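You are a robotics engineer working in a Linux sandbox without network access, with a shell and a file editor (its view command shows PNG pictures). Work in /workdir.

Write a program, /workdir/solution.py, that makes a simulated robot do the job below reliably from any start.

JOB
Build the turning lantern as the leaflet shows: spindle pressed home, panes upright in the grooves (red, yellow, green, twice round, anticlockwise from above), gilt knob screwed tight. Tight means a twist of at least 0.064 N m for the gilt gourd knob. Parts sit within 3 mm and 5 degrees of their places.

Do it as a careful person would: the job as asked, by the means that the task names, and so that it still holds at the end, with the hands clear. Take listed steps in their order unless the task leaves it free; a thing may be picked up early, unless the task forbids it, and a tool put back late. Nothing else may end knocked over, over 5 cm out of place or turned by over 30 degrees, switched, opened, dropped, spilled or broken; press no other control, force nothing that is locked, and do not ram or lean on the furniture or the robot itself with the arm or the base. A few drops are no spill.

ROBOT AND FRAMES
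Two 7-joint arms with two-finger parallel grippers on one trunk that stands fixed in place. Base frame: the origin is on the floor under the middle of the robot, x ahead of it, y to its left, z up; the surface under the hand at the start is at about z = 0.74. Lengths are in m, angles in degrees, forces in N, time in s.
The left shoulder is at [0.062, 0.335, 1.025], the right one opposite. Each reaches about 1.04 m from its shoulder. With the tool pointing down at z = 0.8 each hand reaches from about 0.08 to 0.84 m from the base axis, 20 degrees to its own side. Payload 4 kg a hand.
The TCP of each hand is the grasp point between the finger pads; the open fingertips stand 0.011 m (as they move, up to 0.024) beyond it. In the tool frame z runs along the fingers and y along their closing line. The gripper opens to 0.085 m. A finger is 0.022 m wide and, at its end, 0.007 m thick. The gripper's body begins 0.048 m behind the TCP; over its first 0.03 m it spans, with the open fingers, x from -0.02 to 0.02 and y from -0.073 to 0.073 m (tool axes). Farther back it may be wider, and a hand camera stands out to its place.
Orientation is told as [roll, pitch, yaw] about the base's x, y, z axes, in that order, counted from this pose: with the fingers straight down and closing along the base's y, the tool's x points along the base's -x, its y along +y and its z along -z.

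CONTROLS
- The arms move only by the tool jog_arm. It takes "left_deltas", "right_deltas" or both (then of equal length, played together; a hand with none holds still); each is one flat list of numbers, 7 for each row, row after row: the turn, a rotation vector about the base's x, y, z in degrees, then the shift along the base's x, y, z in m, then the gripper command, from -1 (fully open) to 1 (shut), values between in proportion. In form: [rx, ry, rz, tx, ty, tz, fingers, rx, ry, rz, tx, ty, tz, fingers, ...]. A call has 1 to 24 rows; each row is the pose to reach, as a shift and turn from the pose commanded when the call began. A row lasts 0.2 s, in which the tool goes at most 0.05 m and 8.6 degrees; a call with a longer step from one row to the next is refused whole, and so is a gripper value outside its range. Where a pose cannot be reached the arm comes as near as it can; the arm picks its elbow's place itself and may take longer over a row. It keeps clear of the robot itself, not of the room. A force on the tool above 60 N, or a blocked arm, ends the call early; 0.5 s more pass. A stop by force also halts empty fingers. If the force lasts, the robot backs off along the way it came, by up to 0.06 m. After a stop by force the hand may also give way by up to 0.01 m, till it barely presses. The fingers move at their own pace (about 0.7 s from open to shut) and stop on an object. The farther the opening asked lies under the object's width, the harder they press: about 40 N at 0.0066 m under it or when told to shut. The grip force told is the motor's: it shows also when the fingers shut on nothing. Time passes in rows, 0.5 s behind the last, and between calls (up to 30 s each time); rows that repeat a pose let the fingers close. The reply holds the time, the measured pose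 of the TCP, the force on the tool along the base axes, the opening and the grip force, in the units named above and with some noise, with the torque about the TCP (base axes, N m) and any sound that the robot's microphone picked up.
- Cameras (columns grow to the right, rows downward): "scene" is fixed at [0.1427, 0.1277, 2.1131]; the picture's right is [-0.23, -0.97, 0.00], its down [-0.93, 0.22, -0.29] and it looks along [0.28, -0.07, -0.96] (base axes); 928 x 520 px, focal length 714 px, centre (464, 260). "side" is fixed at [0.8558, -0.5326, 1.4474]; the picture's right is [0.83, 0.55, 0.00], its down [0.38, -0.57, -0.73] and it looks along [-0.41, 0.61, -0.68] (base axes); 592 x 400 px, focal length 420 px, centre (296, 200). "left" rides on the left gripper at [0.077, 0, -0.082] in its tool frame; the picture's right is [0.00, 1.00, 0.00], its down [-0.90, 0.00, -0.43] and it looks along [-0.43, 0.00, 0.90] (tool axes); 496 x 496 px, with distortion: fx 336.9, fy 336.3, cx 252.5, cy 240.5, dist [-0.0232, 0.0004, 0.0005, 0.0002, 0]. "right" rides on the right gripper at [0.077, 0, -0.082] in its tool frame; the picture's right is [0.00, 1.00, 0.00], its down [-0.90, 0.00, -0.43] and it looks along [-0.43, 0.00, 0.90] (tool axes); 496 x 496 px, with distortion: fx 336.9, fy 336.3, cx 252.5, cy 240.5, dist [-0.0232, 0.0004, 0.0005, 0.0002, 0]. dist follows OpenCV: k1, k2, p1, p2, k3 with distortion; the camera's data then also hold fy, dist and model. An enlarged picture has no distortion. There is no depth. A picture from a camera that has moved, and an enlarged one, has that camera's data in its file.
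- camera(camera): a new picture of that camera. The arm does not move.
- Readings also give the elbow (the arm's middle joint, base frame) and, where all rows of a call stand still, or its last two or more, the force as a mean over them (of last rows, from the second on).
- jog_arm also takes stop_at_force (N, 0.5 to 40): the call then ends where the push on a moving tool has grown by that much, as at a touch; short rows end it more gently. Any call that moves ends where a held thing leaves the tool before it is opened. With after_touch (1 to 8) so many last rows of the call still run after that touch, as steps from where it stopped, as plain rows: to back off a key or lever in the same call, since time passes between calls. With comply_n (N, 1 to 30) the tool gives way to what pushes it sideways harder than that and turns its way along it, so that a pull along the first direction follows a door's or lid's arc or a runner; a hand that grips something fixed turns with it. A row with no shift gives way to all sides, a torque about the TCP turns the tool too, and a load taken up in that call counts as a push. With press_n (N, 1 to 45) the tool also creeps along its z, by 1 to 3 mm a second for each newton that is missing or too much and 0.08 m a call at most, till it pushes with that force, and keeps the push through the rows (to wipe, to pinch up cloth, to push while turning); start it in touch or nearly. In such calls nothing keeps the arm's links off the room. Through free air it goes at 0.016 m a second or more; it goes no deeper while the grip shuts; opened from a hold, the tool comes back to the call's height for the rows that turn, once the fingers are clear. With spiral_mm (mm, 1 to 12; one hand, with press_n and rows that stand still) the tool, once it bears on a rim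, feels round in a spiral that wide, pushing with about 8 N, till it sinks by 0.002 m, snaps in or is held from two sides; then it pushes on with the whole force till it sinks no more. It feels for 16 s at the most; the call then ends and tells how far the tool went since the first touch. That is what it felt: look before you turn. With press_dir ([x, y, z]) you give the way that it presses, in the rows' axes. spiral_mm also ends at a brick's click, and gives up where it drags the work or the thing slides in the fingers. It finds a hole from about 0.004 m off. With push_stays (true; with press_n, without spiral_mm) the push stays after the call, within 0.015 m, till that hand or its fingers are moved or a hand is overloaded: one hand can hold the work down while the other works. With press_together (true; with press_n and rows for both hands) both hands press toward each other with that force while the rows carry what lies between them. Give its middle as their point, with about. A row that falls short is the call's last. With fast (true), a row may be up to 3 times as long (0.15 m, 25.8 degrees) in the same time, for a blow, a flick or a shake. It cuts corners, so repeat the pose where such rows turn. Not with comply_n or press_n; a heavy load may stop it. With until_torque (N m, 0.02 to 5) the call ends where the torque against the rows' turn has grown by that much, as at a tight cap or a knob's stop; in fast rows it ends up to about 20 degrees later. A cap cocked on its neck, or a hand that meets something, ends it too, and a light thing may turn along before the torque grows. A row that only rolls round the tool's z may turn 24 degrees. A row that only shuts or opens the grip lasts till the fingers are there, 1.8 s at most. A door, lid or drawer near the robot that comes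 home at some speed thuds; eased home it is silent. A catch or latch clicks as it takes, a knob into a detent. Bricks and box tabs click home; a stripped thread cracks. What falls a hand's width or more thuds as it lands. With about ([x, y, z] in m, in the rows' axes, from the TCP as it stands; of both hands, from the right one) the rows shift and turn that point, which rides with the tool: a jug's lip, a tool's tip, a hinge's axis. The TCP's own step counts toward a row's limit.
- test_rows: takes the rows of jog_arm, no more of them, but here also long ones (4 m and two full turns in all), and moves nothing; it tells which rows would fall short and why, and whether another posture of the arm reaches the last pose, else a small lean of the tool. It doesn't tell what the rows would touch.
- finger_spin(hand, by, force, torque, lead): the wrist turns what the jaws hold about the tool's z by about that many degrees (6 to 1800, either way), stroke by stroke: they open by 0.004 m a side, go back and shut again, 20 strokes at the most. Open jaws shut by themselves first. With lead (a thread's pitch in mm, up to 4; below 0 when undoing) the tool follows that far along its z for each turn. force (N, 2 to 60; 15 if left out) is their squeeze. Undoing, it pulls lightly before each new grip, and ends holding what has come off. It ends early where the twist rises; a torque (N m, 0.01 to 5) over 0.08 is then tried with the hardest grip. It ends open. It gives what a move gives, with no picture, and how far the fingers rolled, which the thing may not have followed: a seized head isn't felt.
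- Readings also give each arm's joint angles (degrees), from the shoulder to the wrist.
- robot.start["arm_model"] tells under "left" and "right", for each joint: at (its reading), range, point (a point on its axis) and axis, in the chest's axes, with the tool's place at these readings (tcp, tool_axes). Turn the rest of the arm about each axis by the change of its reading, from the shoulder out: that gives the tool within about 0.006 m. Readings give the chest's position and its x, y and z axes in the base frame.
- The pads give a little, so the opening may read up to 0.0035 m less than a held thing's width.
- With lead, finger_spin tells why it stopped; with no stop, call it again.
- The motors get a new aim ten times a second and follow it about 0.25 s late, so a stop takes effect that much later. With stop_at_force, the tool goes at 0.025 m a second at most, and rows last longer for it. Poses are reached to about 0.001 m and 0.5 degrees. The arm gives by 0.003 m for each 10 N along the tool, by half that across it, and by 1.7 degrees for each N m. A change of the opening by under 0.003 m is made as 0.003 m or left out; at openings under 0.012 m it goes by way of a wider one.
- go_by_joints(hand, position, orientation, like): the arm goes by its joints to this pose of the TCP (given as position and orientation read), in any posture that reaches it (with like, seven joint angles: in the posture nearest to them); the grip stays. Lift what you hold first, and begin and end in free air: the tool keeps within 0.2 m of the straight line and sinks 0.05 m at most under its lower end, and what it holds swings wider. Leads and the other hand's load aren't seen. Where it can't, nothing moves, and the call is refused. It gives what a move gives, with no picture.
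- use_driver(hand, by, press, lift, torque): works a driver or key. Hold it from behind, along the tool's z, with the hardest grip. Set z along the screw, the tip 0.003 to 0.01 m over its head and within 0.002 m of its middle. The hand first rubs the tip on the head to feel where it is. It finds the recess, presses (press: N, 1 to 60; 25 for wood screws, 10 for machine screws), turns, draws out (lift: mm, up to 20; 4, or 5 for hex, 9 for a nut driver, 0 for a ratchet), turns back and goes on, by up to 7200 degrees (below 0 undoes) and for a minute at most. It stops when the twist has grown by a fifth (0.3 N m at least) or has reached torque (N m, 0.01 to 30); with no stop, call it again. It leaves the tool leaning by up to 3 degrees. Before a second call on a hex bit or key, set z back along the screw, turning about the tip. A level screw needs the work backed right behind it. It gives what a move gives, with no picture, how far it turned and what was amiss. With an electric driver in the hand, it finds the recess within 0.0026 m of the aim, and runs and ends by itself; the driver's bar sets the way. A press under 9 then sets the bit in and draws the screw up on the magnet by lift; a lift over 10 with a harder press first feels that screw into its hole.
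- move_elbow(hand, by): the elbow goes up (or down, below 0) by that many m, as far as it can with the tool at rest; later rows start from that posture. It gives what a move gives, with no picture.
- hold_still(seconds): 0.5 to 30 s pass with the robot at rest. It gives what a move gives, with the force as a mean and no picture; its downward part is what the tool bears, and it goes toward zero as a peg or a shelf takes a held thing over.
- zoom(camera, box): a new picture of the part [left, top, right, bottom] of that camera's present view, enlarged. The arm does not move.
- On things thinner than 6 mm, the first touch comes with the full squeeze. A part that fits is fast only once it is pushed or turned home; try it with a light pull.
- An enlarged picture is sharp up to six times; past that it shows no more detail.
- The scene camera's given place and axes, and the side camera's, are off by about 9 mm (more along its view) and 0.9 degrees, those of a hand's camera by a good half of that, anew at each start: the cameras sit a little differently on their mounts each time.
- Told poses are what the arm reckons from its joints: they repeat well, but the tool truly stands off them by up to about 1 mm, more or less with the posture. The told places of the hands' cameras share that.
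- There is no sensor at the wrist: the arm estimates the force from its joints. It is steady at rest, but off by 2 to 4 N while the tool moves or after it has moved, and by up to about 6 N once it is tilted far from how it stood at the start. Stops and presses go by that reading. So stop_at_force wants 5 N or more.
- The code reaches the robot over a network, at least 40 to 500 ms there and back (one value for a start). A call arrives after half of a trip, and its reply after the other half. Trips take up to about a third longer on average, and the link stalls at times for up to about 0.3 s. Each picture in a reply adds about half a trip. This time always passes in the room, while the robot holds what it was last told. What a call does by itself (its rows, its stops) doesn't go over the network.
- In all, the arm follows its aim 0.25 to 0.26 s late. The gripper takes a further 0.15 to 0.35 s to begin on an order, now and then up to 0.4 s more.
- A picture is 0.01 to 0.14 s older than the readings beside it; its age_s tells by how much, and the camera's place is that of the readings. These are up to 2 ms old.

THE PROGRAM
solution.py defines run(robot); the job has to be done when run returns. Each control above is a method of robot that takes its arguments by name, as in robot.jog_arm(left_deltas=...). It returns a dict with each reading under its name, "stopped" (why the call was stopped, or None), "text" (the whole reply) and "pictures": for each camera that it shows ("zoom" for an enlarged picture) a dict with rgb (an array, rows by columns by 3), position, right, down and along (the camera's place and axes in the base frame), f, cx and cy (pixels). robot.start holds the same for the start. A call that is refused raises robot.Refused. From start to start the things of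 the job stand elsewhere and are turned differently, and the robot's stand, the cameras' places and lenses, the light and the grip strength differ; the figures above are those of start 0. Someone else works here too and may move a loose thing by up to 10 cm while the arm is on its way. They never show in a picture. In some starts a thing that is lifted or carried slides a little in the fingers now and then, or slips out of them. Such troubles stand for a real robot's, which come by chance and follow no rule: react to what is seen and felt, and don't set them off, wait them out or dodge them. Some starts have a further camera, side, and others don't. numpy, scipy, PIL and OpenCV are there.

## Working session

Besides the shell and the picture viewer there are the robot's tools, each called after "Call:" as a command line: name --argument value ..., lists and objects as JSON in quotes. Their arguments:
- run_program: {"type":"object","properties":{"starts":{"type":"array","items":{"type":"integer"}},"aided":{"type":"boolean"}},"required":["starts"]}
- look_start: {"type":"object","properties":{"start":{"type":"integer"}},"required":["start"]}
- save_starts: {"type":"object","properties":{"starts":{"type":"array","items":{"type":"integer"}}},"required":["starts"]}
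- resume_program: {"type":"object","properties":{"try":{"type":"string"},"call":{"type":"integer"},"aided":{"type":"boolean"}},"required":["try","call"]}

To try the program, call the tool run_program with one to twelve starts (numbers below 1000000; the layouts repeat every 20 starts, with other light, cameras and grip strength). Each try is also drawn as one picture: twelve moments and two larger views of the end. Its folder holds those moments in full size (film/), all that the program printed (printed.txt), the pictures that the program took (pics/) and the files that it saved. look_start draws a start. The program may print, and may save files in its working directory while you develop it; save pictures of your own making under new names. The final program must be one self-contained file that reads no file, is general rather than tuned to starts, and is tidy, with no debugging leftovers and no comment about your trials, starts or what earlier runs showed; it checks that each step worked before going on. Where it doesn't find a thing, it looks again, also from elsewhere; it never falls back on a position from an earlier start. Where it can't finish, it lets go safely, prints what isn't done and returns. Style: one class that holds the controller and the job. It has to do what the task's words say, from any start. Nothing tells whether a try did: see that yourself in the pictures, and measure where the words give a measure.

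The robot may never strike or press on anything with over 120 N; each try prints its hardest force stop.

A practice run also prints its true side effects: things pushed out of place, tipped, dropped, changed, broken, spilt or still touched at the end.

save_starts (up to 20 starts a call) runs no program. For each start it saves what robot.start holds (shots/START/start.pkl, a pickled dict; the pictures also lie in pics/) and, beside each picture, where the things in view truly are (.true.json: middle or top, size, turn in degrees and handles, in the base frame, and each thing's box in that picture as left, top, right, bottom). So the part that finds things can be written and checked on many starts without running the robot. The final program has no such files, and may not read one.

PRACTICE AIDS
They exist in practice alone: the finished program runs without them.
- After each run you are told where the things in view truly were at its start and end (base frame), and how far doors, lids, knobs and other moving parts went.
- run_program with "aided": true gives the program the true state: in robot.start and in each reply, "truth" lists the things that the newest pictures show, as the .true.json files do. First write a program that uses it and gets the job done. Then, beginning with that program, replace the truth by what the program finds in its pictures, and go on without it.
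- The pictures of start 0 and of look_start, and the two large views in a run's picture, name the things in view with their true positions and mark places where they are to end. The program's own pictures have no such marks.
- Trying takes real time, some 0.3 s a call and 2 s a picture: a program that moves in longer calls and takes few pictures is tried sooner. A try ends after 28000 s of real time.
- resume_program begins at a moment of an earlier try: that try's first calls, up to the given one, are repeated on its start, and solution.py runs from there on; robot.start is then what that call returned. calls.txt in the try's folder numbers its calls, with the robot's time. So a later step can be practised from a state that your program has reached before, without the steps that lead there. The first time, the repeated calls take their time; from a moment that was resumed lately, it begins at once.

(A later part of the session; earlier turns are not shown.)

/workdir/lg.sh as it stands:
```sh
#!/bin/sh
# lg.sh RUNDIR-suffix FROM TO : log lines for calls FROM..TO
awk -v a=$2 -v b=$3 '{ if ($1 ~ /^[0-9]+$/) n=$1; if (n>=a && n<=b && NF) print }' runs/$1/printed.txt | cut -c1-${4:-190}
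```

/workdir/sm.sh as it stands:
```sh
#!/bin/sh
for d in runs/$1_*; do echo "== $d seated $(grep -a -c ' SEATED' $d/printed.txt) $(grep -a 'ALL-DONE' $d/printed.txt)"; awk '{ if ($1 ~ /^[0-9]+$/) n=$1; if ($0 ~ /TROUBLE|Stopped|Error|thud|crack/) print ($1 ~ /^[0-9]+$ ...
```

Call:
run_program --starts '[51,53,54,55,56,57,58,59,60,61,62,63]'

```text
start 51: the program ran to its end; ended at 943 s after 398 calls; force stops 0; side effects: none; picture: runs/035_start51/film.png
truly, at the start (base frame, m): lantern base middle [0.585, 0.092, 0.758], turned 90.0 degrees; battery tea light middle [0.382, 0.142, 0.757], turned 106.0 degrees; battery tea light middle [0.371, 0.206, 0.757], turned 173.0 degrees; battery tea light middle [0.442, 0.017, 0.757], turned 18.0 degrees; paper carp wheel middle [0.379, -0.1, 0.768], turned -88.0 degrees; grooved lantern post middle [0.548, 0.452, 0.818], turned -95.0 degrees; grooved lantern post middle [0.543, 0.397, 0.818], turned -95.0 degrees; grooved lantern post middle [0.539, 0.342, 0.818], turned -95.0 degrees; grooved lantern post middle [0.608, 0.447, 0.818], turned -95.0 degrees; grooved lantern post middle [0.603, 0.392, 0.818], turned -95.0 degrees; grooved lantern post middle [0.599, 0.337, 0.818], turned -95.0 degrees; red lantern pane middle [0.475, -0.135, 0.798], turned -93.0 degrees; yellow lantern pane middle [0.47, -0.231, 0.798], turned -93.0 degrees; green lantern pane middle [0.53, -0.138, 0.798], turned -93.0 degrees; red lantern pane middle [0.525, -0.234, 0.798], turned -93.0 degrees; yellow lantern pane middle [0.585, -0.141, 0.798], turned -93.0 degrees
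truly, at the end (base frame, m): lantern base middle [0.498, 0.059, 0.758], turned 84.0 degrees; battery tea light middle [0.469, 0.062, 0.772], turned 45.0 degrees; battery tea light middle [0.511, 0.033, 0.772], turned 86.0 degrees; battery tea light middle [0.515, 0.084, 0.772], turned 32.0 degrees; paper carp wheel middle [0.498, 0.06, 0.829], turned -78.0 degrees; grooved lantern post middle [0.438, 0.102, 0.828], turned 144.0 degrees; grooved lantern post middle [0.431, 0.029, 0.829], turned -156.0 degrees; grooved lantern post middle [0.49, -0.013, 0.828], turned -96.0 degrees; grooved lantern post middle [0.505, 0.132, 0.828], turned 84.0 degrees; grooved lantern post middle [0.564, 0.089, 0.828], turned 24.0 degrees; grooved lantern post middle [0.557, 0.017, 0.829], turned -36.0 degrees; red lantern pane middle [0.525, 0.0, 0.83], turned 24.0 degrees; yellow lantern pane middle [0.433, 0.066, 0.83], turned -95.0 degrees; green lantern pane middle [0.459, 0.007, 0.83], turned -36.0 degrees; red lantern pane middle [0.471, 0.119, 0.83], turned -156.0 degrees; yellow lantern pane middle [0.563, 0.053, 0.83], turned -96.0 degrees

start 53: the program ran to its end; ended at 984 s after 414 calls; force stops 0; side effects: none; picture: runs/035_start53/film.png
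truly, at the start (base frame, m): lantern base middle [0.622, 0.133, 0.758], turned -21.0 degrees; battery tea light middle [0.406, 0.16, 0.757], turned -38.0 degrees; battery tea light middle [0.414, -0.012, 0.757], turned -102.0 degrees; battery tea light middle [0.355, -0.023, 0.757], turned 1.0 degrees; paper carp wheel middle [0.412, -0.122, 0.768], turned -97.0 degrees; grooved lantern post middle [0.632, 0.447, 0.818], turned -95.0 degrees; grooved lantern post middle [0.627, 0.392, 0.818], turned -95.0 degrees; grooved lantern post middle [0.623, 0.337, 0.818], turned -95.0 degrees; grooved lantern post middle [0.691, 0.442, 0.818], turned -95.0 degrees; grooved lantern post middle [0.687, 0.387, 0.818], turned -95.0 degrees; grooved lantern post middle [0.683, 0.332, 0.818], turned -95.0 degrees; red lantern pane middle [0.539, -0.139, 0.798], turned -92.0 degrees; yellow lantern pane middle [0.536, -0.235, 0.798], turned -92.0 degrees; green lantern pane middle [0.594, -0.141, 0.798], turned -92.0 degrees; red lantern pane middle [0.591, -0.237, 0.798], turned -92.0 degrees; yellow lantern pane middle [0.649, -0.143, 0.798], turned -92.0 degrees
truly, at the end (base frame, m): lantern base middle [0.489, 0.062, 0.758], turned -21.0 degrees; battery tea light middle [0.46, 0.058, 0.772], turned -97.0 degrees; battery tea light middle [0.501, 0.09, 0.772], turned -77.0 degrees; battery tea light middle [0.507, 0.039, 0.772], turned -50.0 degrees; paper carp wheel middle [0.49, 0.063, 0.829], turned -74.0 degrees; grooved lantern post middle [0.421, 0.089, 0.828], turned 158.0 degrees; grooved lantern post middle [0.5, -0.01, 0.829], turned -82.0 degrees; grooved lantern post middle [0.432, 0.017, 0.828], turned -142.0 degrees; grooved lantern post middle [0.546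, 0.108, 0.828], turned 39.0 degrees; grooved lantern post middle [0.478, 0.135, 0.828], turned 99.0 degrees; grooved lantern post middle [0.557, 0.036, 0.828], turned -21.0 degrees; red lantern pane middle [0.448, 0.113, 0.83], turned 38.0 degrees; yellow lantern pane middle [0.424, 0.053, 0.83], turned -82.0 degrees; green lantern pane middle [0.465, 0.002, 0.83], turned -22.0 degrees; red lantern pane middle [0.529, 0.011, 0.83], turned 38.0 degrees; yellow lantern pane middle [0.554, 0.072, 0.83], turned -82.0 degrees

start 54: the program ran to its end; ended at 1061 s after 444 calls; force stops 0; side effects: none; picture: runs/035_start54/film.png
truly, at the start (base frame, m): lantern base middle [0.603, 0.15, 0.758], turned 149.0 degrees; battery tea light middle [0.394, 0.103, 0.757], turned 93.0 degrees; battery tea light middle [0.421, 0.17, 0.757], turned -161.0 degrees; battery tea light middle [0.605, -0.015, 0.757], turned -69.0 degrees; paper carp wheel middle [0.465, -0.109, 0.768], turned -11.0 degrees; grooved lantern post middle [0.625, 0.446, 0.818], turned -73.0 degrees; grooved lantern post middle [0.641, 0.393, 0.818], turned -73.0 degrees; grooved lantern post middle [0.657, 0.34, 0.818], turned -73.0 degrees; grooved lantern post middle [0.682, 0.463, 0.818], turned -73.0 degrees; grooved lantern post middle [0.698, 0.41, 0.818], turned -73.0 degrees; grooved lantern post middle [0.714, 0.358, 0.818], turned -73.0 degrees; red lantern pane middle [0.602, -0.103, 0.798], turned -111.0 degrees; yellow lantern pane middle [0.568, -0.193, 0.798], turned -111.0 degrees; green lantern pane middle [0.653, -0.123, 0.798], turned -111.0 degrees; red lantern pane middle [0.619, -0.212, 0.798], turned -111.0 degrees; yellow lantern pane middle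 [0.705, -0.142, 0.798], turned -111.0 degrees
truly, at the end (base frame, m): lantern base middle [0.485, 0.067, 0.758], turned 149.0 degrees; battery tea light middle [0.469, 0.042, 0.772], turned 113.0 degrees; battery tea light middle [0.514, 0.067, 0.772], turned 146.0 degrees; battery tea light middle [0.47, 0.092, 0.772], turned -11.0 degrees; paper carp wheel middle [0.485, 0.067, 0.829], turned 2.0 degrees; grooved lantern post middle [0.547, 0.029, 0.828], turned -31.0 degrees; grooved lantern post middle [0.421, 0.032, 0.828], turned -151.0 degrees; grooved lantern post middle [0.483, -0.006, 0.828], turned -91.0 degrees; grooved lantern post middle [0.486, 0.14, 0.828], turned 89.0 degrees; grooved lantern post middle [0.549, 0.102, 0.829], turned 29.0 degrees; grooved lantern post middle [0.422, 0.105, 0.828], turned 149.0 degrees; red lantern pane middle [0.451, 0.011, 0.83], turned -31.0 degrees; yellow lantern pane middle [0.453, 0.124, 0.83], turned 29.0 degrees; green lantern pane middle [0.419, 0.068, 0.83], turned -92.0 degrees; red lantern pane middle [0.518, 0.123, 0.83], turned -31.0 degrees; yellow lantern pane middle [0.516, 0.01, 0.83], turned -152.0 degrees

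start 55: the program ran to its end; ended at 998 s after 399 calls; force stops 0; side effects: none; picture: runs/035_start55/film.png
truly, at the start (base frame, m): lantern base middle [0.458, -0.044, 0.758], turned -177.0 degrees; battery tea light middle [0.404, -0.217, 0.757], turned 12.0 degrees; battery tea light middle [0.523, -0.181, 0.757], turned -37.0 degrees; battery tea light middle [0.309, -0.096, 0.757], turned -15.0 degrees; paper carp wheel middle [0.296, -0.206, 0.768], turned -23.0 degrees; grooved lantern post middle [0.52, 0.305, 0.818], turned -69.0 degrees; grooved lantern post middle [0.54, 0.253, 0.818], turned -69.0 degrees; grooved lantern post middle [0.559, 0.202, 0.818], turned -69.0 degrees; grooved lantern post middle [0.577, 0.326, 0.818], turned -69.0 degrees; grooved lantern post middle [0.596, 0.274, 0.818], turned -69.0 degrees; grooved lantern post middle [0.615, 0.223, 0.818], turned -69.0 degrees; red lantern pane middle [0.482, -0.288, 0.798], turned -83.0 degrees; yellow lantern pane middle [0.494, -0.383, 0.798], turned -83.0 degrees; green lantern pane middle [0.537, -0.281, 0.798], turned -83.0 degrees; red lantern pane middle [0.549, -0.376, 0.798], turned -83.0 degrees; yellow lantern pane middle [0.591, -0.274, 0.798], turned -83.0 degrees
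truly, at the end (base frame, m): lantern base middle [0.458, -0.043, 0.758], turned -178.0 degrees; battery tea light middle [0.46, -0.073, 0.772], turned -1.0 degrees; battery tea light middle [0.484, -0.027, 0.772], turned -81.0 degrees; battery tea light middle [0.432, -0.029, 0.772], turned 33.0 degrees; paper carp wheel middle [0.458, -0.043, 0.829], turned -22.0 degrees; grooved lantern post middle [0.385, -0.045, 0.828], turned -178.0 degrees; grooved lantern post middle [0.496, -0.105, 0.828], turned -58.0 degrees; grooved lantern post middle [0.423, -0.107, 0.828], turned -118.0 degrees; grooved lantern post middle [0.492, 0.022, 0.828], turned 62.0 degrees; grooved lantern post middle [0.419, 0.019, 0.828], turned 122.0 degrees; grooved lantern post middle [0.531, -0.041, 0.828], turned 2.0 degrees; red lantern pane middle [0.456, 0.023, 0.83], turned 2.0 degrees; yellow lantern pane middle [0.515, -0.073, 0.83], turned 61.0 degrees; green lantern pane middle [0.513, -0.009, 0.83], turned -59.0 degrees; red lantern pane middle [0.459, -0.108, 0.83], turned -179.0 degrees; yellow lantern pane middle [0.4, -0.012, 0.83], turned 62.0 degrees

start 56: the program ran to its end; ended at 1014 s after 435 calls; force stops 0; side effects: none; picture: runs/035_start56/film.png
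truly, at the start (base frame, m): lantern base middle [0.63, -0.03, 0.758], turned -90.0 degrees; battery tea light middle [0.472, 0.044, 0.757], turned 53.0 degrees; battery tea light middle [0.618, 0.118, 0.757], turned 153.0 degrees; battery tea light middle [0.519, -0.304, 0.757], turned 143.0 degrees; paper carp wheel middle [0.46, -0.108, 0.768], turned 134.0 degrees; grooved lantern post middle [0.689, 0.317, 0.818], turned -87.0 degrees; grooved lantern post middle [0.692, 0.262, 0.818], turned -87.0 degrees; grooved lantern post middle [0.695, 0.207, 0.818], turned -87.0 degrees; grooved lantern post middle [0.749, 0.319, 0.818], turned -87.0 degrees; grooved lantern post middle [0.752, 0.264, 0.818], turned -87.0 degrees; grooved lantern post middle [0.755, 0.209, 0.818], turned -87.0 degrees; red lantern pane middle [0.622, -0.286, 0.798], turned -68.0 degrees; yellow lantern pane middle [0.659, -0.375, 0.798], turned -68.0 degrees; green lantern pane middle [0.673, -0.265, 0.798], turned -68.0 degrees; red lantern pane middle [0.71, -0.354, 0.798], turned -68.0 degrees; yellow lantern pane middle [0.724, -0.244, 0.798], turned -68.0 degrees
truly, at the end (base frame, m): lantern base middle [0.55, -0.023, 0.758], turned -92.0 degrees; battery tea light middle [0.535, -0.047, 0.772], turned 68.0 degrees; battery tea light middle [0.581, -0.023, 0.772], turned 61.0 degrees; battery tea light middle [0.536, 0.003, 0.772], turned 154.0 degrees; paper carp wheel middle [0.55, -0.023, 0.829], turned -168.0 degrees; grooved lantern post middle [0.547, -0.095, 0.828], turned -92.0 degrees; grooved lantern post middle [0.489, 0.016, 0.829], turned 148.0 degrees; grooved lantern post middle [0.486, -0.056, 0.829], turned -153.0 degrees; grooved lantern post middle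 [0.615, 0.011, 0.829], turned 28.0 degrees; grooved lantern post middle [0.553, 0.05, 0.828], turned 87.0 degrees; grooved lantern post middle [0.612, -0.061, 0.829], turned -33.0 degrees; red lantern pane middle [0.515, -0.077, 0.83], turned -33.0 degrees; yellow lantern pane middle [0.52, 0.035, 0.83], turned 27.0 degrees; green lantern pane middle [0.485, -0.02, 0.83], turned -93.0 degrees; red lantern pane middle [0.585, 0.033, 0.83], turned -33.0 degrees; yellow lantern pane middle [0.581, -0.08, 0.83], turned 27.0 degrees

start 57: the program ran to its end; ended at 951 s after 403 calls; force stops 0; side effects: none; picture: runs/035_start57/film.png
truly, at the start (base frame, m): lantern base middle [0.53, -0.079, 0.758], turned -66.0 degrees; battery tea light middle [0.431, 0.108, 0.757], turned 102.0 degrees; battery tea light middle [0.334, -0.065, 0.757], turned -52.0 degrees; battery tea light middle [0.321, 0.104, 0.757], turned -75.0 degrees; paper carp wheel middle [0.311, -0.17, 0.768], turned -69.0 degrees; grooved lantern post middle [0.551, 0.304, 0.818], turned -115.0 degrees; grooved lantern post middle [0.527, 0.254, 0.818], turned -115.0 degrees; grooved lantern post middle [0.504, 0.204, 0.818], turned -115.0 degrees; grooved lantern post middle [0.605, 0.278, 0.818], turned -115.0 degrees; grooved lantern post middle [0.581, 0.228, 0.818], turned -115.0 degrees; grooved lantern post middle [0.558, 0.179, 0.818], turned -115.0 degrees; red lantern pane middle [0.416, -0.275, 0.798], turned -88.0 degrees; yellow lantern pane middle [0.419, -0.371, 0.798], turned -88.0 degrees; green lantern pane middle [0.47, -0.273, 0.798], turned -88.0 degrees; red lantern pane middle [0.474, -0.369, 0.798], turned -88.0 degrees; yellow lantern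 pane middle [0.525, -0.271, 0.798], turned -88.0 degrees
truly, at the end (base frame, m): lantern base middle [0.518, -0.066, 0.758], turned -70.0 degrees; battery tea light middle [0.495, -0.047, 0.772], turned 33.0 degrees; battery tea light middle [0.513, -0.096, 0.772], turned -123.0 degrees; battery tea light middle [0.546, -0.056, 0.772], turned -85.0 degrees; paper carp wheel middle [0.518, -0.066, 0.829], turned -93.0 degrees; grooved lantern post middle [0.493, 0.003, 0.828], turned 110.0 degrees; grooved lantern post middle [0.446, -0.053, 0.828], turned 170.0 degrees; grooved lantern post middle [0.471, -0.122, 0.828], turned -130.0 degrees; grooved lantern post middle [0.565, -0.009, 0.828], turned 50.0 degrees; grooved lantern post middle [0.59, -0.078, 0.828], turned -10.0 degrees; grooved lantern post middle [0.543, -0.134, 0.829], turned -70.0 degrees; red lantern pane middle [0.507, -0.13, 0.83], turned -10.0 degrees; yellow lantern pane middle [0.468, -0.024, 0.83], turned 50.0 degrees; green lantern pane middle [0.457, -0.088, 0.83], turned -70.0 degrees; red lantern pane middle [0.529, -0.001, 0.83], turned 170.0 degrees; yellow lantern pane middle [0.568, -0.108, 0.83], turned 49.0 degrees

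start 58: the program ran to its end; ended at 1032 s after 418 calls; force stops 0; side effects: none; picture: runs/035_start58/film.png
truly, at the start (base frame, m): lantern base middle [0.508, -0.088, 0.758], turned 151.0 degrees; battery tea light middle [0.292, -0.096, 0.757], turned 95.0 degrees; battery tea light middle [0.303, 0.003, 0.757], turned 66.0 degrees; battery tea light middle [0.373, 0.081, 0.757], turned -18.0 degrees; paper carp wheel middle [0.37, -0.311, 0.768], turned 88.0 degrees; grooved lantern post middle [0.533, 0.309, 0.818], turned -95.0 degrees; grooved lantern post middle [0.528, 0.255, 0.818], turned -95.0 degrees; grooved lantern post middle [0.523, 0.2, 0.818], turned -95.0 degrees; grooved lantern post middle [0.593, 0.304, 0.818], turned -95.0 degrees; grooved lantern post middle [0.588, 0.249, 0.818], turned -95.0 degrees; grooved lantern post middle [0.583, 0.194, 0.818], turned -95.0 degrees; red lantern pane middle [0.491, -0.282, 0.798], turned -93.0 degrees; yellow lantern pane middle [0.486, -0.377, 0.798], turned -93.0 degrees; green lantern pane middle [0.546, -0.285, 0.798], turned -93.0 degrees; red lantern pane middle [0.541, -0.381, 0.798], turned -93.0 degrees; yellow lantern pane middle [0.601, -0.288, 0.798], turned -93.0 degrees
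truly, at the end (base frame, m): lantern base middle [0.502, -0.082, 0.758], turned 151.0 degrees; battery tea light middle [0.486, -0.057, 0.772], turned 94.0 degrees; battery tea light middle [0.488, -0.108, 0.772], turned 97.0 degrees; battery tea light middle [0.532, -0.081, 0.772], turned -92.0 degrees; paper carp wheel middle [0.502, -0.082, 0.829], turned 89.0 degrees; grooved lantern post middle [0.504, -0.155, 0.828], turned -88.0 degrees; grooved lantern post middle [0.438, -0.047, 0.828], turned 152.0 degrees; grooved lantern post middle [0.439, -0.12, 0.828], turned -148.0 degrees; grooved lantern post middle [0.564, -0.044, 0.828], turned 31.0 degrees; grooved lantern post middle [0.566, -0.117, 0.828], turned -28.0 degrees; grooved lantern post middle [0.5, -0.009, 0.829], turned 92.0 degrees; red lantern pane middle [0.533, -0.025, 0.83], turned -29.0 degrees; yellow lantern pane middle [0.536, -0.137, 0.83], turned 31.0 degrees; green lantern pane middle [0.567, -0.08, 0.83], turned -89.0 degrees; red lantern pane middle [0.471, -0.139, 0.83], turned -29.0 degrees; yellow lantern pane middle [0.468, -0.026, 0.83], turned -149.0 degrees

start 59: the program ran to its end; ended at 1026 s after 425 calls; force stops 0; side effects: none; picture: runs/035_start59/film.png
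truly, at the start (base frame, m): lantern base middle [0.599, 0.039, 0.758], turned -90.0 degrees; battery tea light middle [0.42, 0.056, 0.757], turned -62.0 degrees; battery tea light middle [0.642, -0.109, 0.757], turned -107.0 degrees; battery tea light middle [0.553, -0.121, 0.757], turned -116.0 degrees; paper carp wheel middle [0.44, -0.132, 0.768], turned 69.0 degrees; grooved lantern post middle [0.612, 0.354, 0.818], turned -84.0 degrees; grooved lantern post middle [0.618, 0.3, 0.818], turned -84.0 degrees; grooved lantern post middle [0.624, 0.245, 0.818], turned -84.0 degrees; grooved lantern post middle [0.672, 0.361, 0.818], turned -84.0 degrees; grooved lantern post middle [0.678, 0.306, 0.818], turned -84.0 degrees; grooved lantern post middle [0.684, 0.251, 0.818], turned -84.0 degrees; red lantern pane middle [0.596, -0.231, 0.798], turned -96.0 degrees; yellow lantern pane middle [0.586, -0.326, 0.798], turned -96.0 degrees; green lantern pane middle [0.651, -0.236, 0.798], turned -96.0 degrees; red lantern pane middle [0.64, -0.332, 0.798], turned -96.0 degrees; yellow lantern pane middle [0.705, -0.242, 0.798], turned -96.0 degrees
truly, at the end (base frame, m): lantern base middle [0.54, 0.002, 0.758], turned -90.0 degrees; battery tea light middle [0.526, -0.023, 0.772], turned -73.0 degrees; battery tea light middle [0.525, 0.027, 0.772], turned -122.0 degrees; battery tea light middle [0.57, 0.003, 0.772], turned -5.0 degrees; paper carp wheel middle [0.54, 0.002, 0.829], turned 55.0 degrees; grooved lantern post middle [0.477, 0.038, 0.829], turned 150.0 degrees; grooved lantern post middle [0.541, -0.071, 0.828], turned -90.0 degrees; grooved lantern post middle [0.477, -0.035, 0.828], turned -150.0 degrees; grooved lantern post middle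 [0.54, 0.075, 0.828], turned 91.0 degrees; grooved lantern post middle [0.603, 0.039, 0.829], turned 30.0 degrees; grooved lantern post middle [0.604, -0.034, 0.828], turned -29.0 degrees; red lantern pane middle [0.508, -0.054, 0.83], turned -30.0 degrees; yellow lantern pane middle [0.507, 0.058, 0.83], turned 30.0 degrees; green lantern pane middle [0.475, 0.002, 0.83], turned -90.0 degrees; red lantern pane middle [0.573, 0.059, 0.83], turned -30.0 degrees; yellow lantern pane middle [0.573, -0.054, 0.83], turned 30.0 degrees

start 60: the program ran to its end; ended at 1159 s after 441 calls; force stops 0; side effects: none; picture: runs/035_start60/film.png
truly, at the start (base frame, m): lantern base middle [0.482, 0.007, 0.758], turned -93.0 degrees; battery tea light middle [0.292, -0.008, 0.757], turned -157.0 degrees; battery tea light middle [0.408, 0.17, 0.757], turned 96.0 degrees; battery tea light middle [0.311, 0.118, 0.757], turned 123.0 degrees; paper carp wheel middle [0.397, -0.214, 0.768], turned 144.0 degrees; grooved lantern post middle [0.583, 0.356, 0.818], turned -90.0 degrees; grooved lantern post middle [0.583, 0.301, 0.818], turned -90.0 degrees; grooved lantern post middle [0.583, 0.246, 0.818], turned -90.0 degrees; grooved lantern post middle [0.643, 0.356, 0.818], turned -90.0 degrees; grooved lantern post middle [0.643, 0.301, 0.818], turned -90.0 degrees; grooved lantern post middle [0.643, 0.246, 0.818], turned -90.0 degrees; red lantern pane middle [0.52, -0.246, 0.798], turned -68.0 degrees; yellow lantern pane middle [0.557, -0.335, 0.798], turned -68.0 degrees; green lantern pane middle [0.571, -0.225, 0.798], turned -68.0 degrees; red lantern pane middle [0.607, -0.314, 0.798], turned -68.0 degrees; yellow lantern pane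 middle [0.622, -0.204, 0.798], turned -68.0 degrees
truly, at the end (base frame, m): lantern base middle [0.483, 0.009, 0.758], turned -93.0 degrees; battery tea light middle [0.469, 0.035, 0.772], turned 170.0 degrees; battery tea light middle [0.467, -0.016, 0.772], turned 93.0 degrees; battery tea light middle [0.513, 0.007, 0.772], turned 44.0 degrees; paper carp wheel middle [0.483, 0.009, 0.829], turned 126.0 degrees; grooved lantern post middle [0.418, -0.025, 0.829], turned -153.0 degrees; grooved lantern post middle [0.544, -0.031, 0.828], turned -33.0 degrees; grooved lantern post middle [0.479, -0.064, 0.828], turned -93.0 degrees; grooved lantern post middle [0.486, 0.082, 0.828], turned 87.0 degrees; grooved lantern post middle [0.548, 0.042, 0.828], turned 27.0 degrees; grooved lantern post middle [0.421, 0.048, 0.828], turned 146.0 degrees; red lantern pane middle [0.547, 0.005, 0.83], turned -94.0 degrees; yellow lantern pane middle [0.518, 0.063, 0.83], turned -34.0 degrees; green lantern pane middle [0.512, -0.05, 0.83], turned 27.0 degrees; red lantern pane middle [0.418, 0.012, 0.83], turned 86.0 degrees; yellow lantern pane middle [0.447, -0.046, 0.83], turned -34.0 degrees

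start 61: the program ran to its end; ended at 1014 s after 424 calls; force stops 0; side effects: none; picture: runs/035_start61/film.png
truly, at the start (base frame, m): lantern base middle [0.651, -0.043, 0.758], turned 6.0 degrees; battery tea light middle [0.395, -0.01, 0.757], turned 126.0 degrees; battery tea light middle [0.504, -0.007, 0.757], turned 2.0 degrees; battery tea light middle [0.443, -0.207, 0.757], turned -21.0 degrees; paper carp wheel middle [0.445, -0.348, 0.768], turned 38.0 degrees; grooved lantern post middle [0.652, 0.283, 0.818], turned -80.0 degrees; grooved lantern post middle [0.662, 0.229, 0.818], turned -80.0 degrees; grooved lantern post middle [0.671, 0.175, 0.818], turned -80.0 degrees; grooved lantern post middle [0.711, 0.294, 0.818], turned -80.0 degrees; grooved lantern post middle [0.721, 0.24, 0.818], turned -80.0 degrees; grooved lantern post middle [0.73, 0.186, 0.818], turned -80.0 degrees; red lantern pane middle [0.661, -0.244, 0.798], turned -97.0 degrees; yellow lantern pane middle [0.649, -0.339, 0.798], turned -97.0 degrees; green lantern pane middle [0.715, -0.25, 0.798], turned -97.0 degrees; red lantern pane middle [0.704, -0.346, 0.798], turned -97.0 degrees; yellow lantern pane middle [0.77, -0.257, 0.798], turned -97.0 degrees
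truly, at the end (base frame, m): lantern base middle [0.551, -0.022, 0.758], turned 5.0 degrees; battery tea light middle [0.578, -0.034, 0.772], turned 58.0 degrees; battery tea light middle [0.526, -0.038, 0.772], turned 82.0 degrees; battery tea light middle [0.548, 0.008, 0.772], turned -79.0 degrees; paper carp wheel middle [0.551, -0.021, 0.829], turned 57.0 degrees; grooved lantern post middle [0.51, 0.038, 0.828], turned 125.0 degrees; grooved lantern post middle [0.478, -0.027, 0.828], turned -175.0 degrees; grooved lantern post middle [0.519, -0.088, 0.828], turned -116.0 degrees; grooved lantern post middle [0.582, 0.044, 0.828], turned 64.0 degrees; grooved lantern post middle [0.624, -0.016, 0.829], turned 5.0 degrees; grooved lantern post middle [0.592, -0.082, 0.828], turned -56.0 degrees; red lantern pane middle [0.492, 0.006, 0.83], turned 64.0 degrees; yellow lantern pane middle [0.497, -0.059, 0.83], turned -56.0 degrees; green lantern pane middle [0.556, -0.087, 0.83], turned -176.0 degrees; red lantern pane middle [0.609, -0.05, 0.83], turned 64.0 degrees; yellow lantern pane middle [0.605, 0.015, 0.83], turned -56.0 degrees

start 62: the program ran to its end; ended at 995 s after 417 calls; force stops 0; side effects: none; picture: runs/035_start62/film.png
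truly, at the start (base frame, m): lantern base middle [0.617, 0.037, 0.758], turned 4.0 degrees; battery tea light middle [0.444, 0.085, 0.757], turned -4.0 degrees; battery tea light middle [0.386, -0.238, 0.757], turned 31.0 degrees; battery tea light middle [0.454, 0.0, 0.757], turned 6.0 degrees; paper carp wheel middle [0.564, -0.127, 0.768], turned 17.0 degrees; grooved lantern post middle [0.593, 0.29, 0.818], turned -87.0 degrees; grooved lantern post middle [0.596, 0.235, 0.818], turned -87.0 degrees; grooved lantern post middle [0.599, 0.18, 0.818], turned -87.0 degrees; grooved lantern post middle [0.653, 0.293, 0.818], turned -87.0 degrees; grooved lantern post middle [0.656, 0.238, 0.818], turned -87.0 degrees; grooved lantern post middle [0.659, 0.183, 0.818], turned -87.0 degrees; red lantern pane middle [0.543, -0.249, 0.798], turned -95.0 degrees; yellow lantern pane middle [0.535, -0.344, 0.798], turned -95.0 degrees; green lantern pane middle [0.598, -0.253, 0.798], turned -95.0 degrees; red lantern pane middle [0.589, -0.349, 0.798], turned -95.0 degrees; yellow lantern pane middle [0.653, -0.258, 0.798], turned -95.0 degrees
truly, at the end (base frame, m): lantern base middle [0.552, -0.016, 0.758], turned 3.0 degrees; battery tea light middle [0.551, 0.014, 0.772], turned -144.0 degrees; battery tea light middle [0.578, -0.03, 0.772], turned 64.0 degrees; battery tea light middle [0.528, -0.032, 0.772], turned -9.0 degrees; paper carp wheel middle [0.552, -0.016, 0.829], turned 80.0 degrees; grooved lantern post middle [0.512, 0.045, 0.829], turned 123.0 degrees; grooved lantern post middle [0.479, -0.02, 0.829], turned -177.0 degrees; grooved lantern post middle [0.519, -0.081, 0.828], turned -117.0 degrees; grooved lantern post middle [0.585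, 0.049, 0.829], turned 63.0 degrees; grooved lantern post middle [0.625, -0.012, 0.828], turned 3.0 degrees; grooved lantern post middle [0.592, -0.077, 0.829], turned -57.0 degrees; red lantern pane middle [0.494, 0.014, 0.83], turned 62.0 degrees; yellow lantern pane middle [0.497, -0.051, 0.83], turned -57.0 degrees; green lantern pane middle [0.549, 0.049, 0.83], turned -178.0 degrees; red lantern pane middle [0.61, -0.045, 0.83], turned 62.0 degrees; yellow lantern pane middle [0.607, 0.019, 0.83], turned -58.0 degrees

start 63: the program ran to its end; ended at 974 s after 413 calls; force stops 0; side effects: none; picture: runs/035_start63/film.png
truly, at the start (base frame, m): lantern base middle [0.62, -0.031, 0.758], turned -108.0 degrees; battery tea light middle [0.676, 0.161, 0.757], turned 159.0 degrees; battery tea light middle [0.461, 0.055, 0.757], turned -71.0 degrees; battery tea light middle [0.403, -0.296, 0.757], turned 113.0 degrees; paper carp wheel middle [0.4, -0.079, 0.768], turned 59.0 degrees; grooved lantern post middle [0.624, 0.37, 0.818], turned -102.0 degrees; grooved lantern post middle [0.612, 0.316, 0.818], turned -102.0 degrees; grooved lantern post middle [0.601, 0.263, 0.818], turned -102.0 degrees; grooved lantern post middle [0.682, 0.357, 0.818], turned -102.0 degrees; grooved lantern post middle [0.671, 0.304, 0.818], turned -102.0 degrees; grooved lantern post middle [0.659, 0.25, 0.818], turned -102.0 degrees; red lantern pane middle [0.552, -0.235, 0.798], turned -93.0 degrees; yellow lantern pane middle [0.548, -0.331, 0.798], turned -93.0 degrees; green lantern pane middle [0.607, -0.237, 0.798], turned -93.0 degrees; red lantern pane middle [0.603, -0.333, 0.798], turned -93.0 degrees; yellow lantern pane middle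 [0.662, -0.24, 0.798], turned -93.0 degrees
truly, at the end (base frame, m): lantern base middle [0.551, -0.024, 0.758], turned -111.0 degrees; battery tea light middle [0.528, -0.042, 0.772], turned 139.0 degrees; battery tea light middle [0.546, 0.005, 0.772], turned -19.0 degrees; battery tea light middle [0.579, -0.034, 0.772], turned 169.0 degrees; paper carp wheel middle [0.551, -0.024, 0.829], turned 53.0 degrees; grooved lantern post middle [0.524, -0.092, 0.828], turned -111.0 degrees; grooved lantern post middle [0.505, 0.033, 0.829], turned 128.0 degrees; grooved lantern post middle [0.479, -0.035, 0.828], turned -171.0 degrees; grooved lantern post middle [0.577, 0.045, 0.829], turned 69.0 degrees; grooved lantern post middle [0.623, -0.012, 0.828], turned 9.0 degrees; grooved lantern post middle [0.597, -0.08, 0.828], turned -51.0 degrees; red lantern pane middle [0.612, -0.047, 0.83], turned -112.0 degrees; yellow lantern pane middle [0.5, -0.065, 0.83], turned -51.0 degrees; green lantern pane middle [0.561, -0.088, 0.83], turned 8.0 degrees; red lantern pane middle [0.49, 0.0, 0.83], turned 68.0 degrees; yellow lantern pane middle [0.601, 0.017, 0.83], turned -52.0 degrees
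```

```bash
cd /workdir && ./sm.sh 035
```

```text
== runs/035_start51 seated 18  396  935.1 ALL-DONE
== runs/035_start53 seated 18  413  980.5 ALL-DONE
== runs/035_start54 seated 18  443 1057.6 ALL-DONE
 174  348.5      {'heard': 'thud'}
 174  348.5 TROUBLE the post slipped out of the fingers @ lose < follow < go < travel < bring_over < insert < install < install
== runs/035_start55 seated 18  398  994.9 ALL-DONE
== runs/035_start56 seated 18  434 1011.1 ALL-DONE
== runs/035_start57 seated 18  402  948.0 ALL-DONE
== runs/035_start58 seated 18  417 1028.9 ALL-DONE
== runs/035_start59 seated 18  424 1023.1 ALL-DONE
== runs/035_start60 seated 18  439 1153.8 ALL-DONE
 125  294.7 TROUBLE jog_arm was refused: row 1 steps farther than a row can; nothing moved @ call < call < follow < go < travel < set_at < put_down < 
== runs/035_start61 seated 18  423 1010.9 ALL-DONE
== runs/035_start62 seated 18  416  991.8 ALL-DONE
== runs/035_start63 seated 18  412  971.2 ALL-DONE
```

```bash
cd /workdir && ./lg.sh 035_start60 115 140 190 | grep -a -v "fit#"; cat endv.py; python3 -c "
import cv2;print(cv2.imread('runs/035_start60/film.png').shape)"; ls runs/035_start60/film
```

```text
 115  265.6   jog r 6  [351.0 -78.1 899.9|-0.1 0.2 103.1] w84.8 g0 F [0.3, -1.1, 1.4] j3 -18 j7 -127 
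 117  270.6   jog r 11  [460.3 -400.3 1099.9|0.2 -0.1 90.0] w84.8 g0 F [0.0, 1.1, 0.2] j3 -1 j7 -80 
 118  275.8   jog l 22  [384.9 113.7 918.4|-9.2 2.3 105.4] w44.8 g0 F [-0.6, 0.5, 0.1] j3 -44 j7 8 
 119  279.8   jog l 16  [337.5 -68.2 802.1|0.1 -14.9 1.1] w44.8 g0 F [-0.9, -0.2, 0.3] [33, 50, -50, 104, 66, 56, 62] 
 121  282.9   jog l 2  [337.3 -68.7 797.4|0.1 -14.9 -0.3] w44.8 g0 F [-0.7, 0.0, -0.5] [33, 50, -49, 105, 68, 55, 62] 
 122  285.0   jog l 7 {'stop_at_force': 9} [344.7 -69.0 772.1|0.1 -14.9 -0.3] w44.8 g0 F [-0.4, 0.0, 1.1] [34, 53, -47, 105, 70, 53, 61] 
 123  287.1   jog l 2  [344.6 -68.9 772.1|-0.1 -15.3 -0.3] w28.0 g29 F [-0.7, 0.1, 1.3] [34, 53, -47, 105, 71, 53, 60] 
 124  288.9   jog l 5  [344.7 -69.2 796.7|-0.2 -15.3 -0.3] w28.0 g28 F [-0.1, -0.6, -1.9] [33, 50, -49, 104, 68, 55, 63] 
 125  294.7   jog l 22  [456.1 163.8 952.9|22.7 -18.4 -96.1] w28.0 g28 F [-0.5, -0.5, -0.6] [-26, 84, -129, 123, 87, 102, 175] 
 125  294.7 TROUBLE jog_arm was refused: row 1 steps farther than a row can; nothing moved @ call < call < follow < go < travel < set_at < put_down < put_aside < install < install
 126  298.8   jog l 15  [344.0 -69.2 810.1|-0.0 -15.4 -0.6] w28.0 g29 F [1.0, 0.0, 1.5] [22, 78, -90, 104, 91, 96, 56] 
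 127  303.8   jog l 21 {'stop_at_force': 7} [344.8 -69.8 772.1|0.2 -15.0 -0.2] w28.0 g28 F [-0.5, 0.7, 1.7] [22, 82, -87, 104, 95, 94, 54] 
 128  305.3   jog l 2  [344.7 -69.7 771.2|-0.3 -14.8 -0.1] w40.0 g0 F [-0.4, 0.8, -0.2] [22, 82, -87, 104, 95, 94, 54] 
 129  306.5   jog l 2  [333.0 -69.9 815.2|0.0 -14.7 -0.2] w40.0 g0 F [0.2, 0.9, -1.1] [23, 78, -91, 104, 90, 97, 54] 
 129  306.5 INSTALL post
 130  311.7   jog l 22  [514.7 158.3 941.9|-3.2 2.6 129.5] w30.0 g0 F [-0.7, -1.0, -0.8] j3 -86 j7 -19 
 131  314.6   jog l 11  [582.7 245.4 927.3|0.0 -0.2 179.7] w30.0 g0 F [0.4, 0.5, 0.3] j3 -76 j7 -48 
 133  316.7   jog l 2  [582.9 245.2 920.7|0.2 0.2 179.8] w30.0 g0 F [-0.3, 0.7, -0.2] j3 -76 j7 -48 
 134  319.6   jog l 11 {'stop_at_force': 9} [583.2 245.5 871.9|0.1 0.1 -179.8] w30.0 g0 F [-0.5, 0.6, 0.9] j3 -73 j7 -51 
 135  321.2   jog l 2  [583.2 245.5 872.0|0.1 0.1 -179.8] w14.8 g24 F [-0.7, 0.7, 1.0] j3 -73 j7 -51 
 136  323.0   jog l 5  [583.0 244.8 896.1|0.1 0.1 -179.8] w14.8 g24 F [0.2, 0.2, -1.1] j3 -75 j7 -50 
 137  327.6   jog l 19  [479.3 -64.3 948.2|-0.3 -0.1 177.1] w14.8 g24 F [0.2, 0.1, -0.6] j3 -71 j7 -71 
 138  331.2   jog l 14 {'stop_at_force': 7} [479.3 -64.4 917.5|-0.3 -0.1 177.1] w14.8 g23 F [0.2, -0.1, 0.9] j3 -69 j7 -72 
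import sys,cv2,numpy as np
ims=[]
for r in sys.argv[1:]:
    im=cv2.imread(f'runs/{r}/film.png'); ims.append(np.hstack([im[620:980,:640],im[620:980,760:1160]]))
rows=[np.hstack(ims[i:i+2]+[np.zeros_like(ims[0])]*(2-len(ims[i:i+2]))) for i in range(0,len(ims),2)]
cv2.imwrite('/tmp/m.png',np.vstack(rows))
(1000, 1280, 3)
00_0s.png
01_53s.png
02_98s.png
03_131s.png
04_187s.png
05_266s.png
06_371s.png
07_513s.png
08_714s.png
09_838s.png
10_1019s.png
11_1159s.png
```

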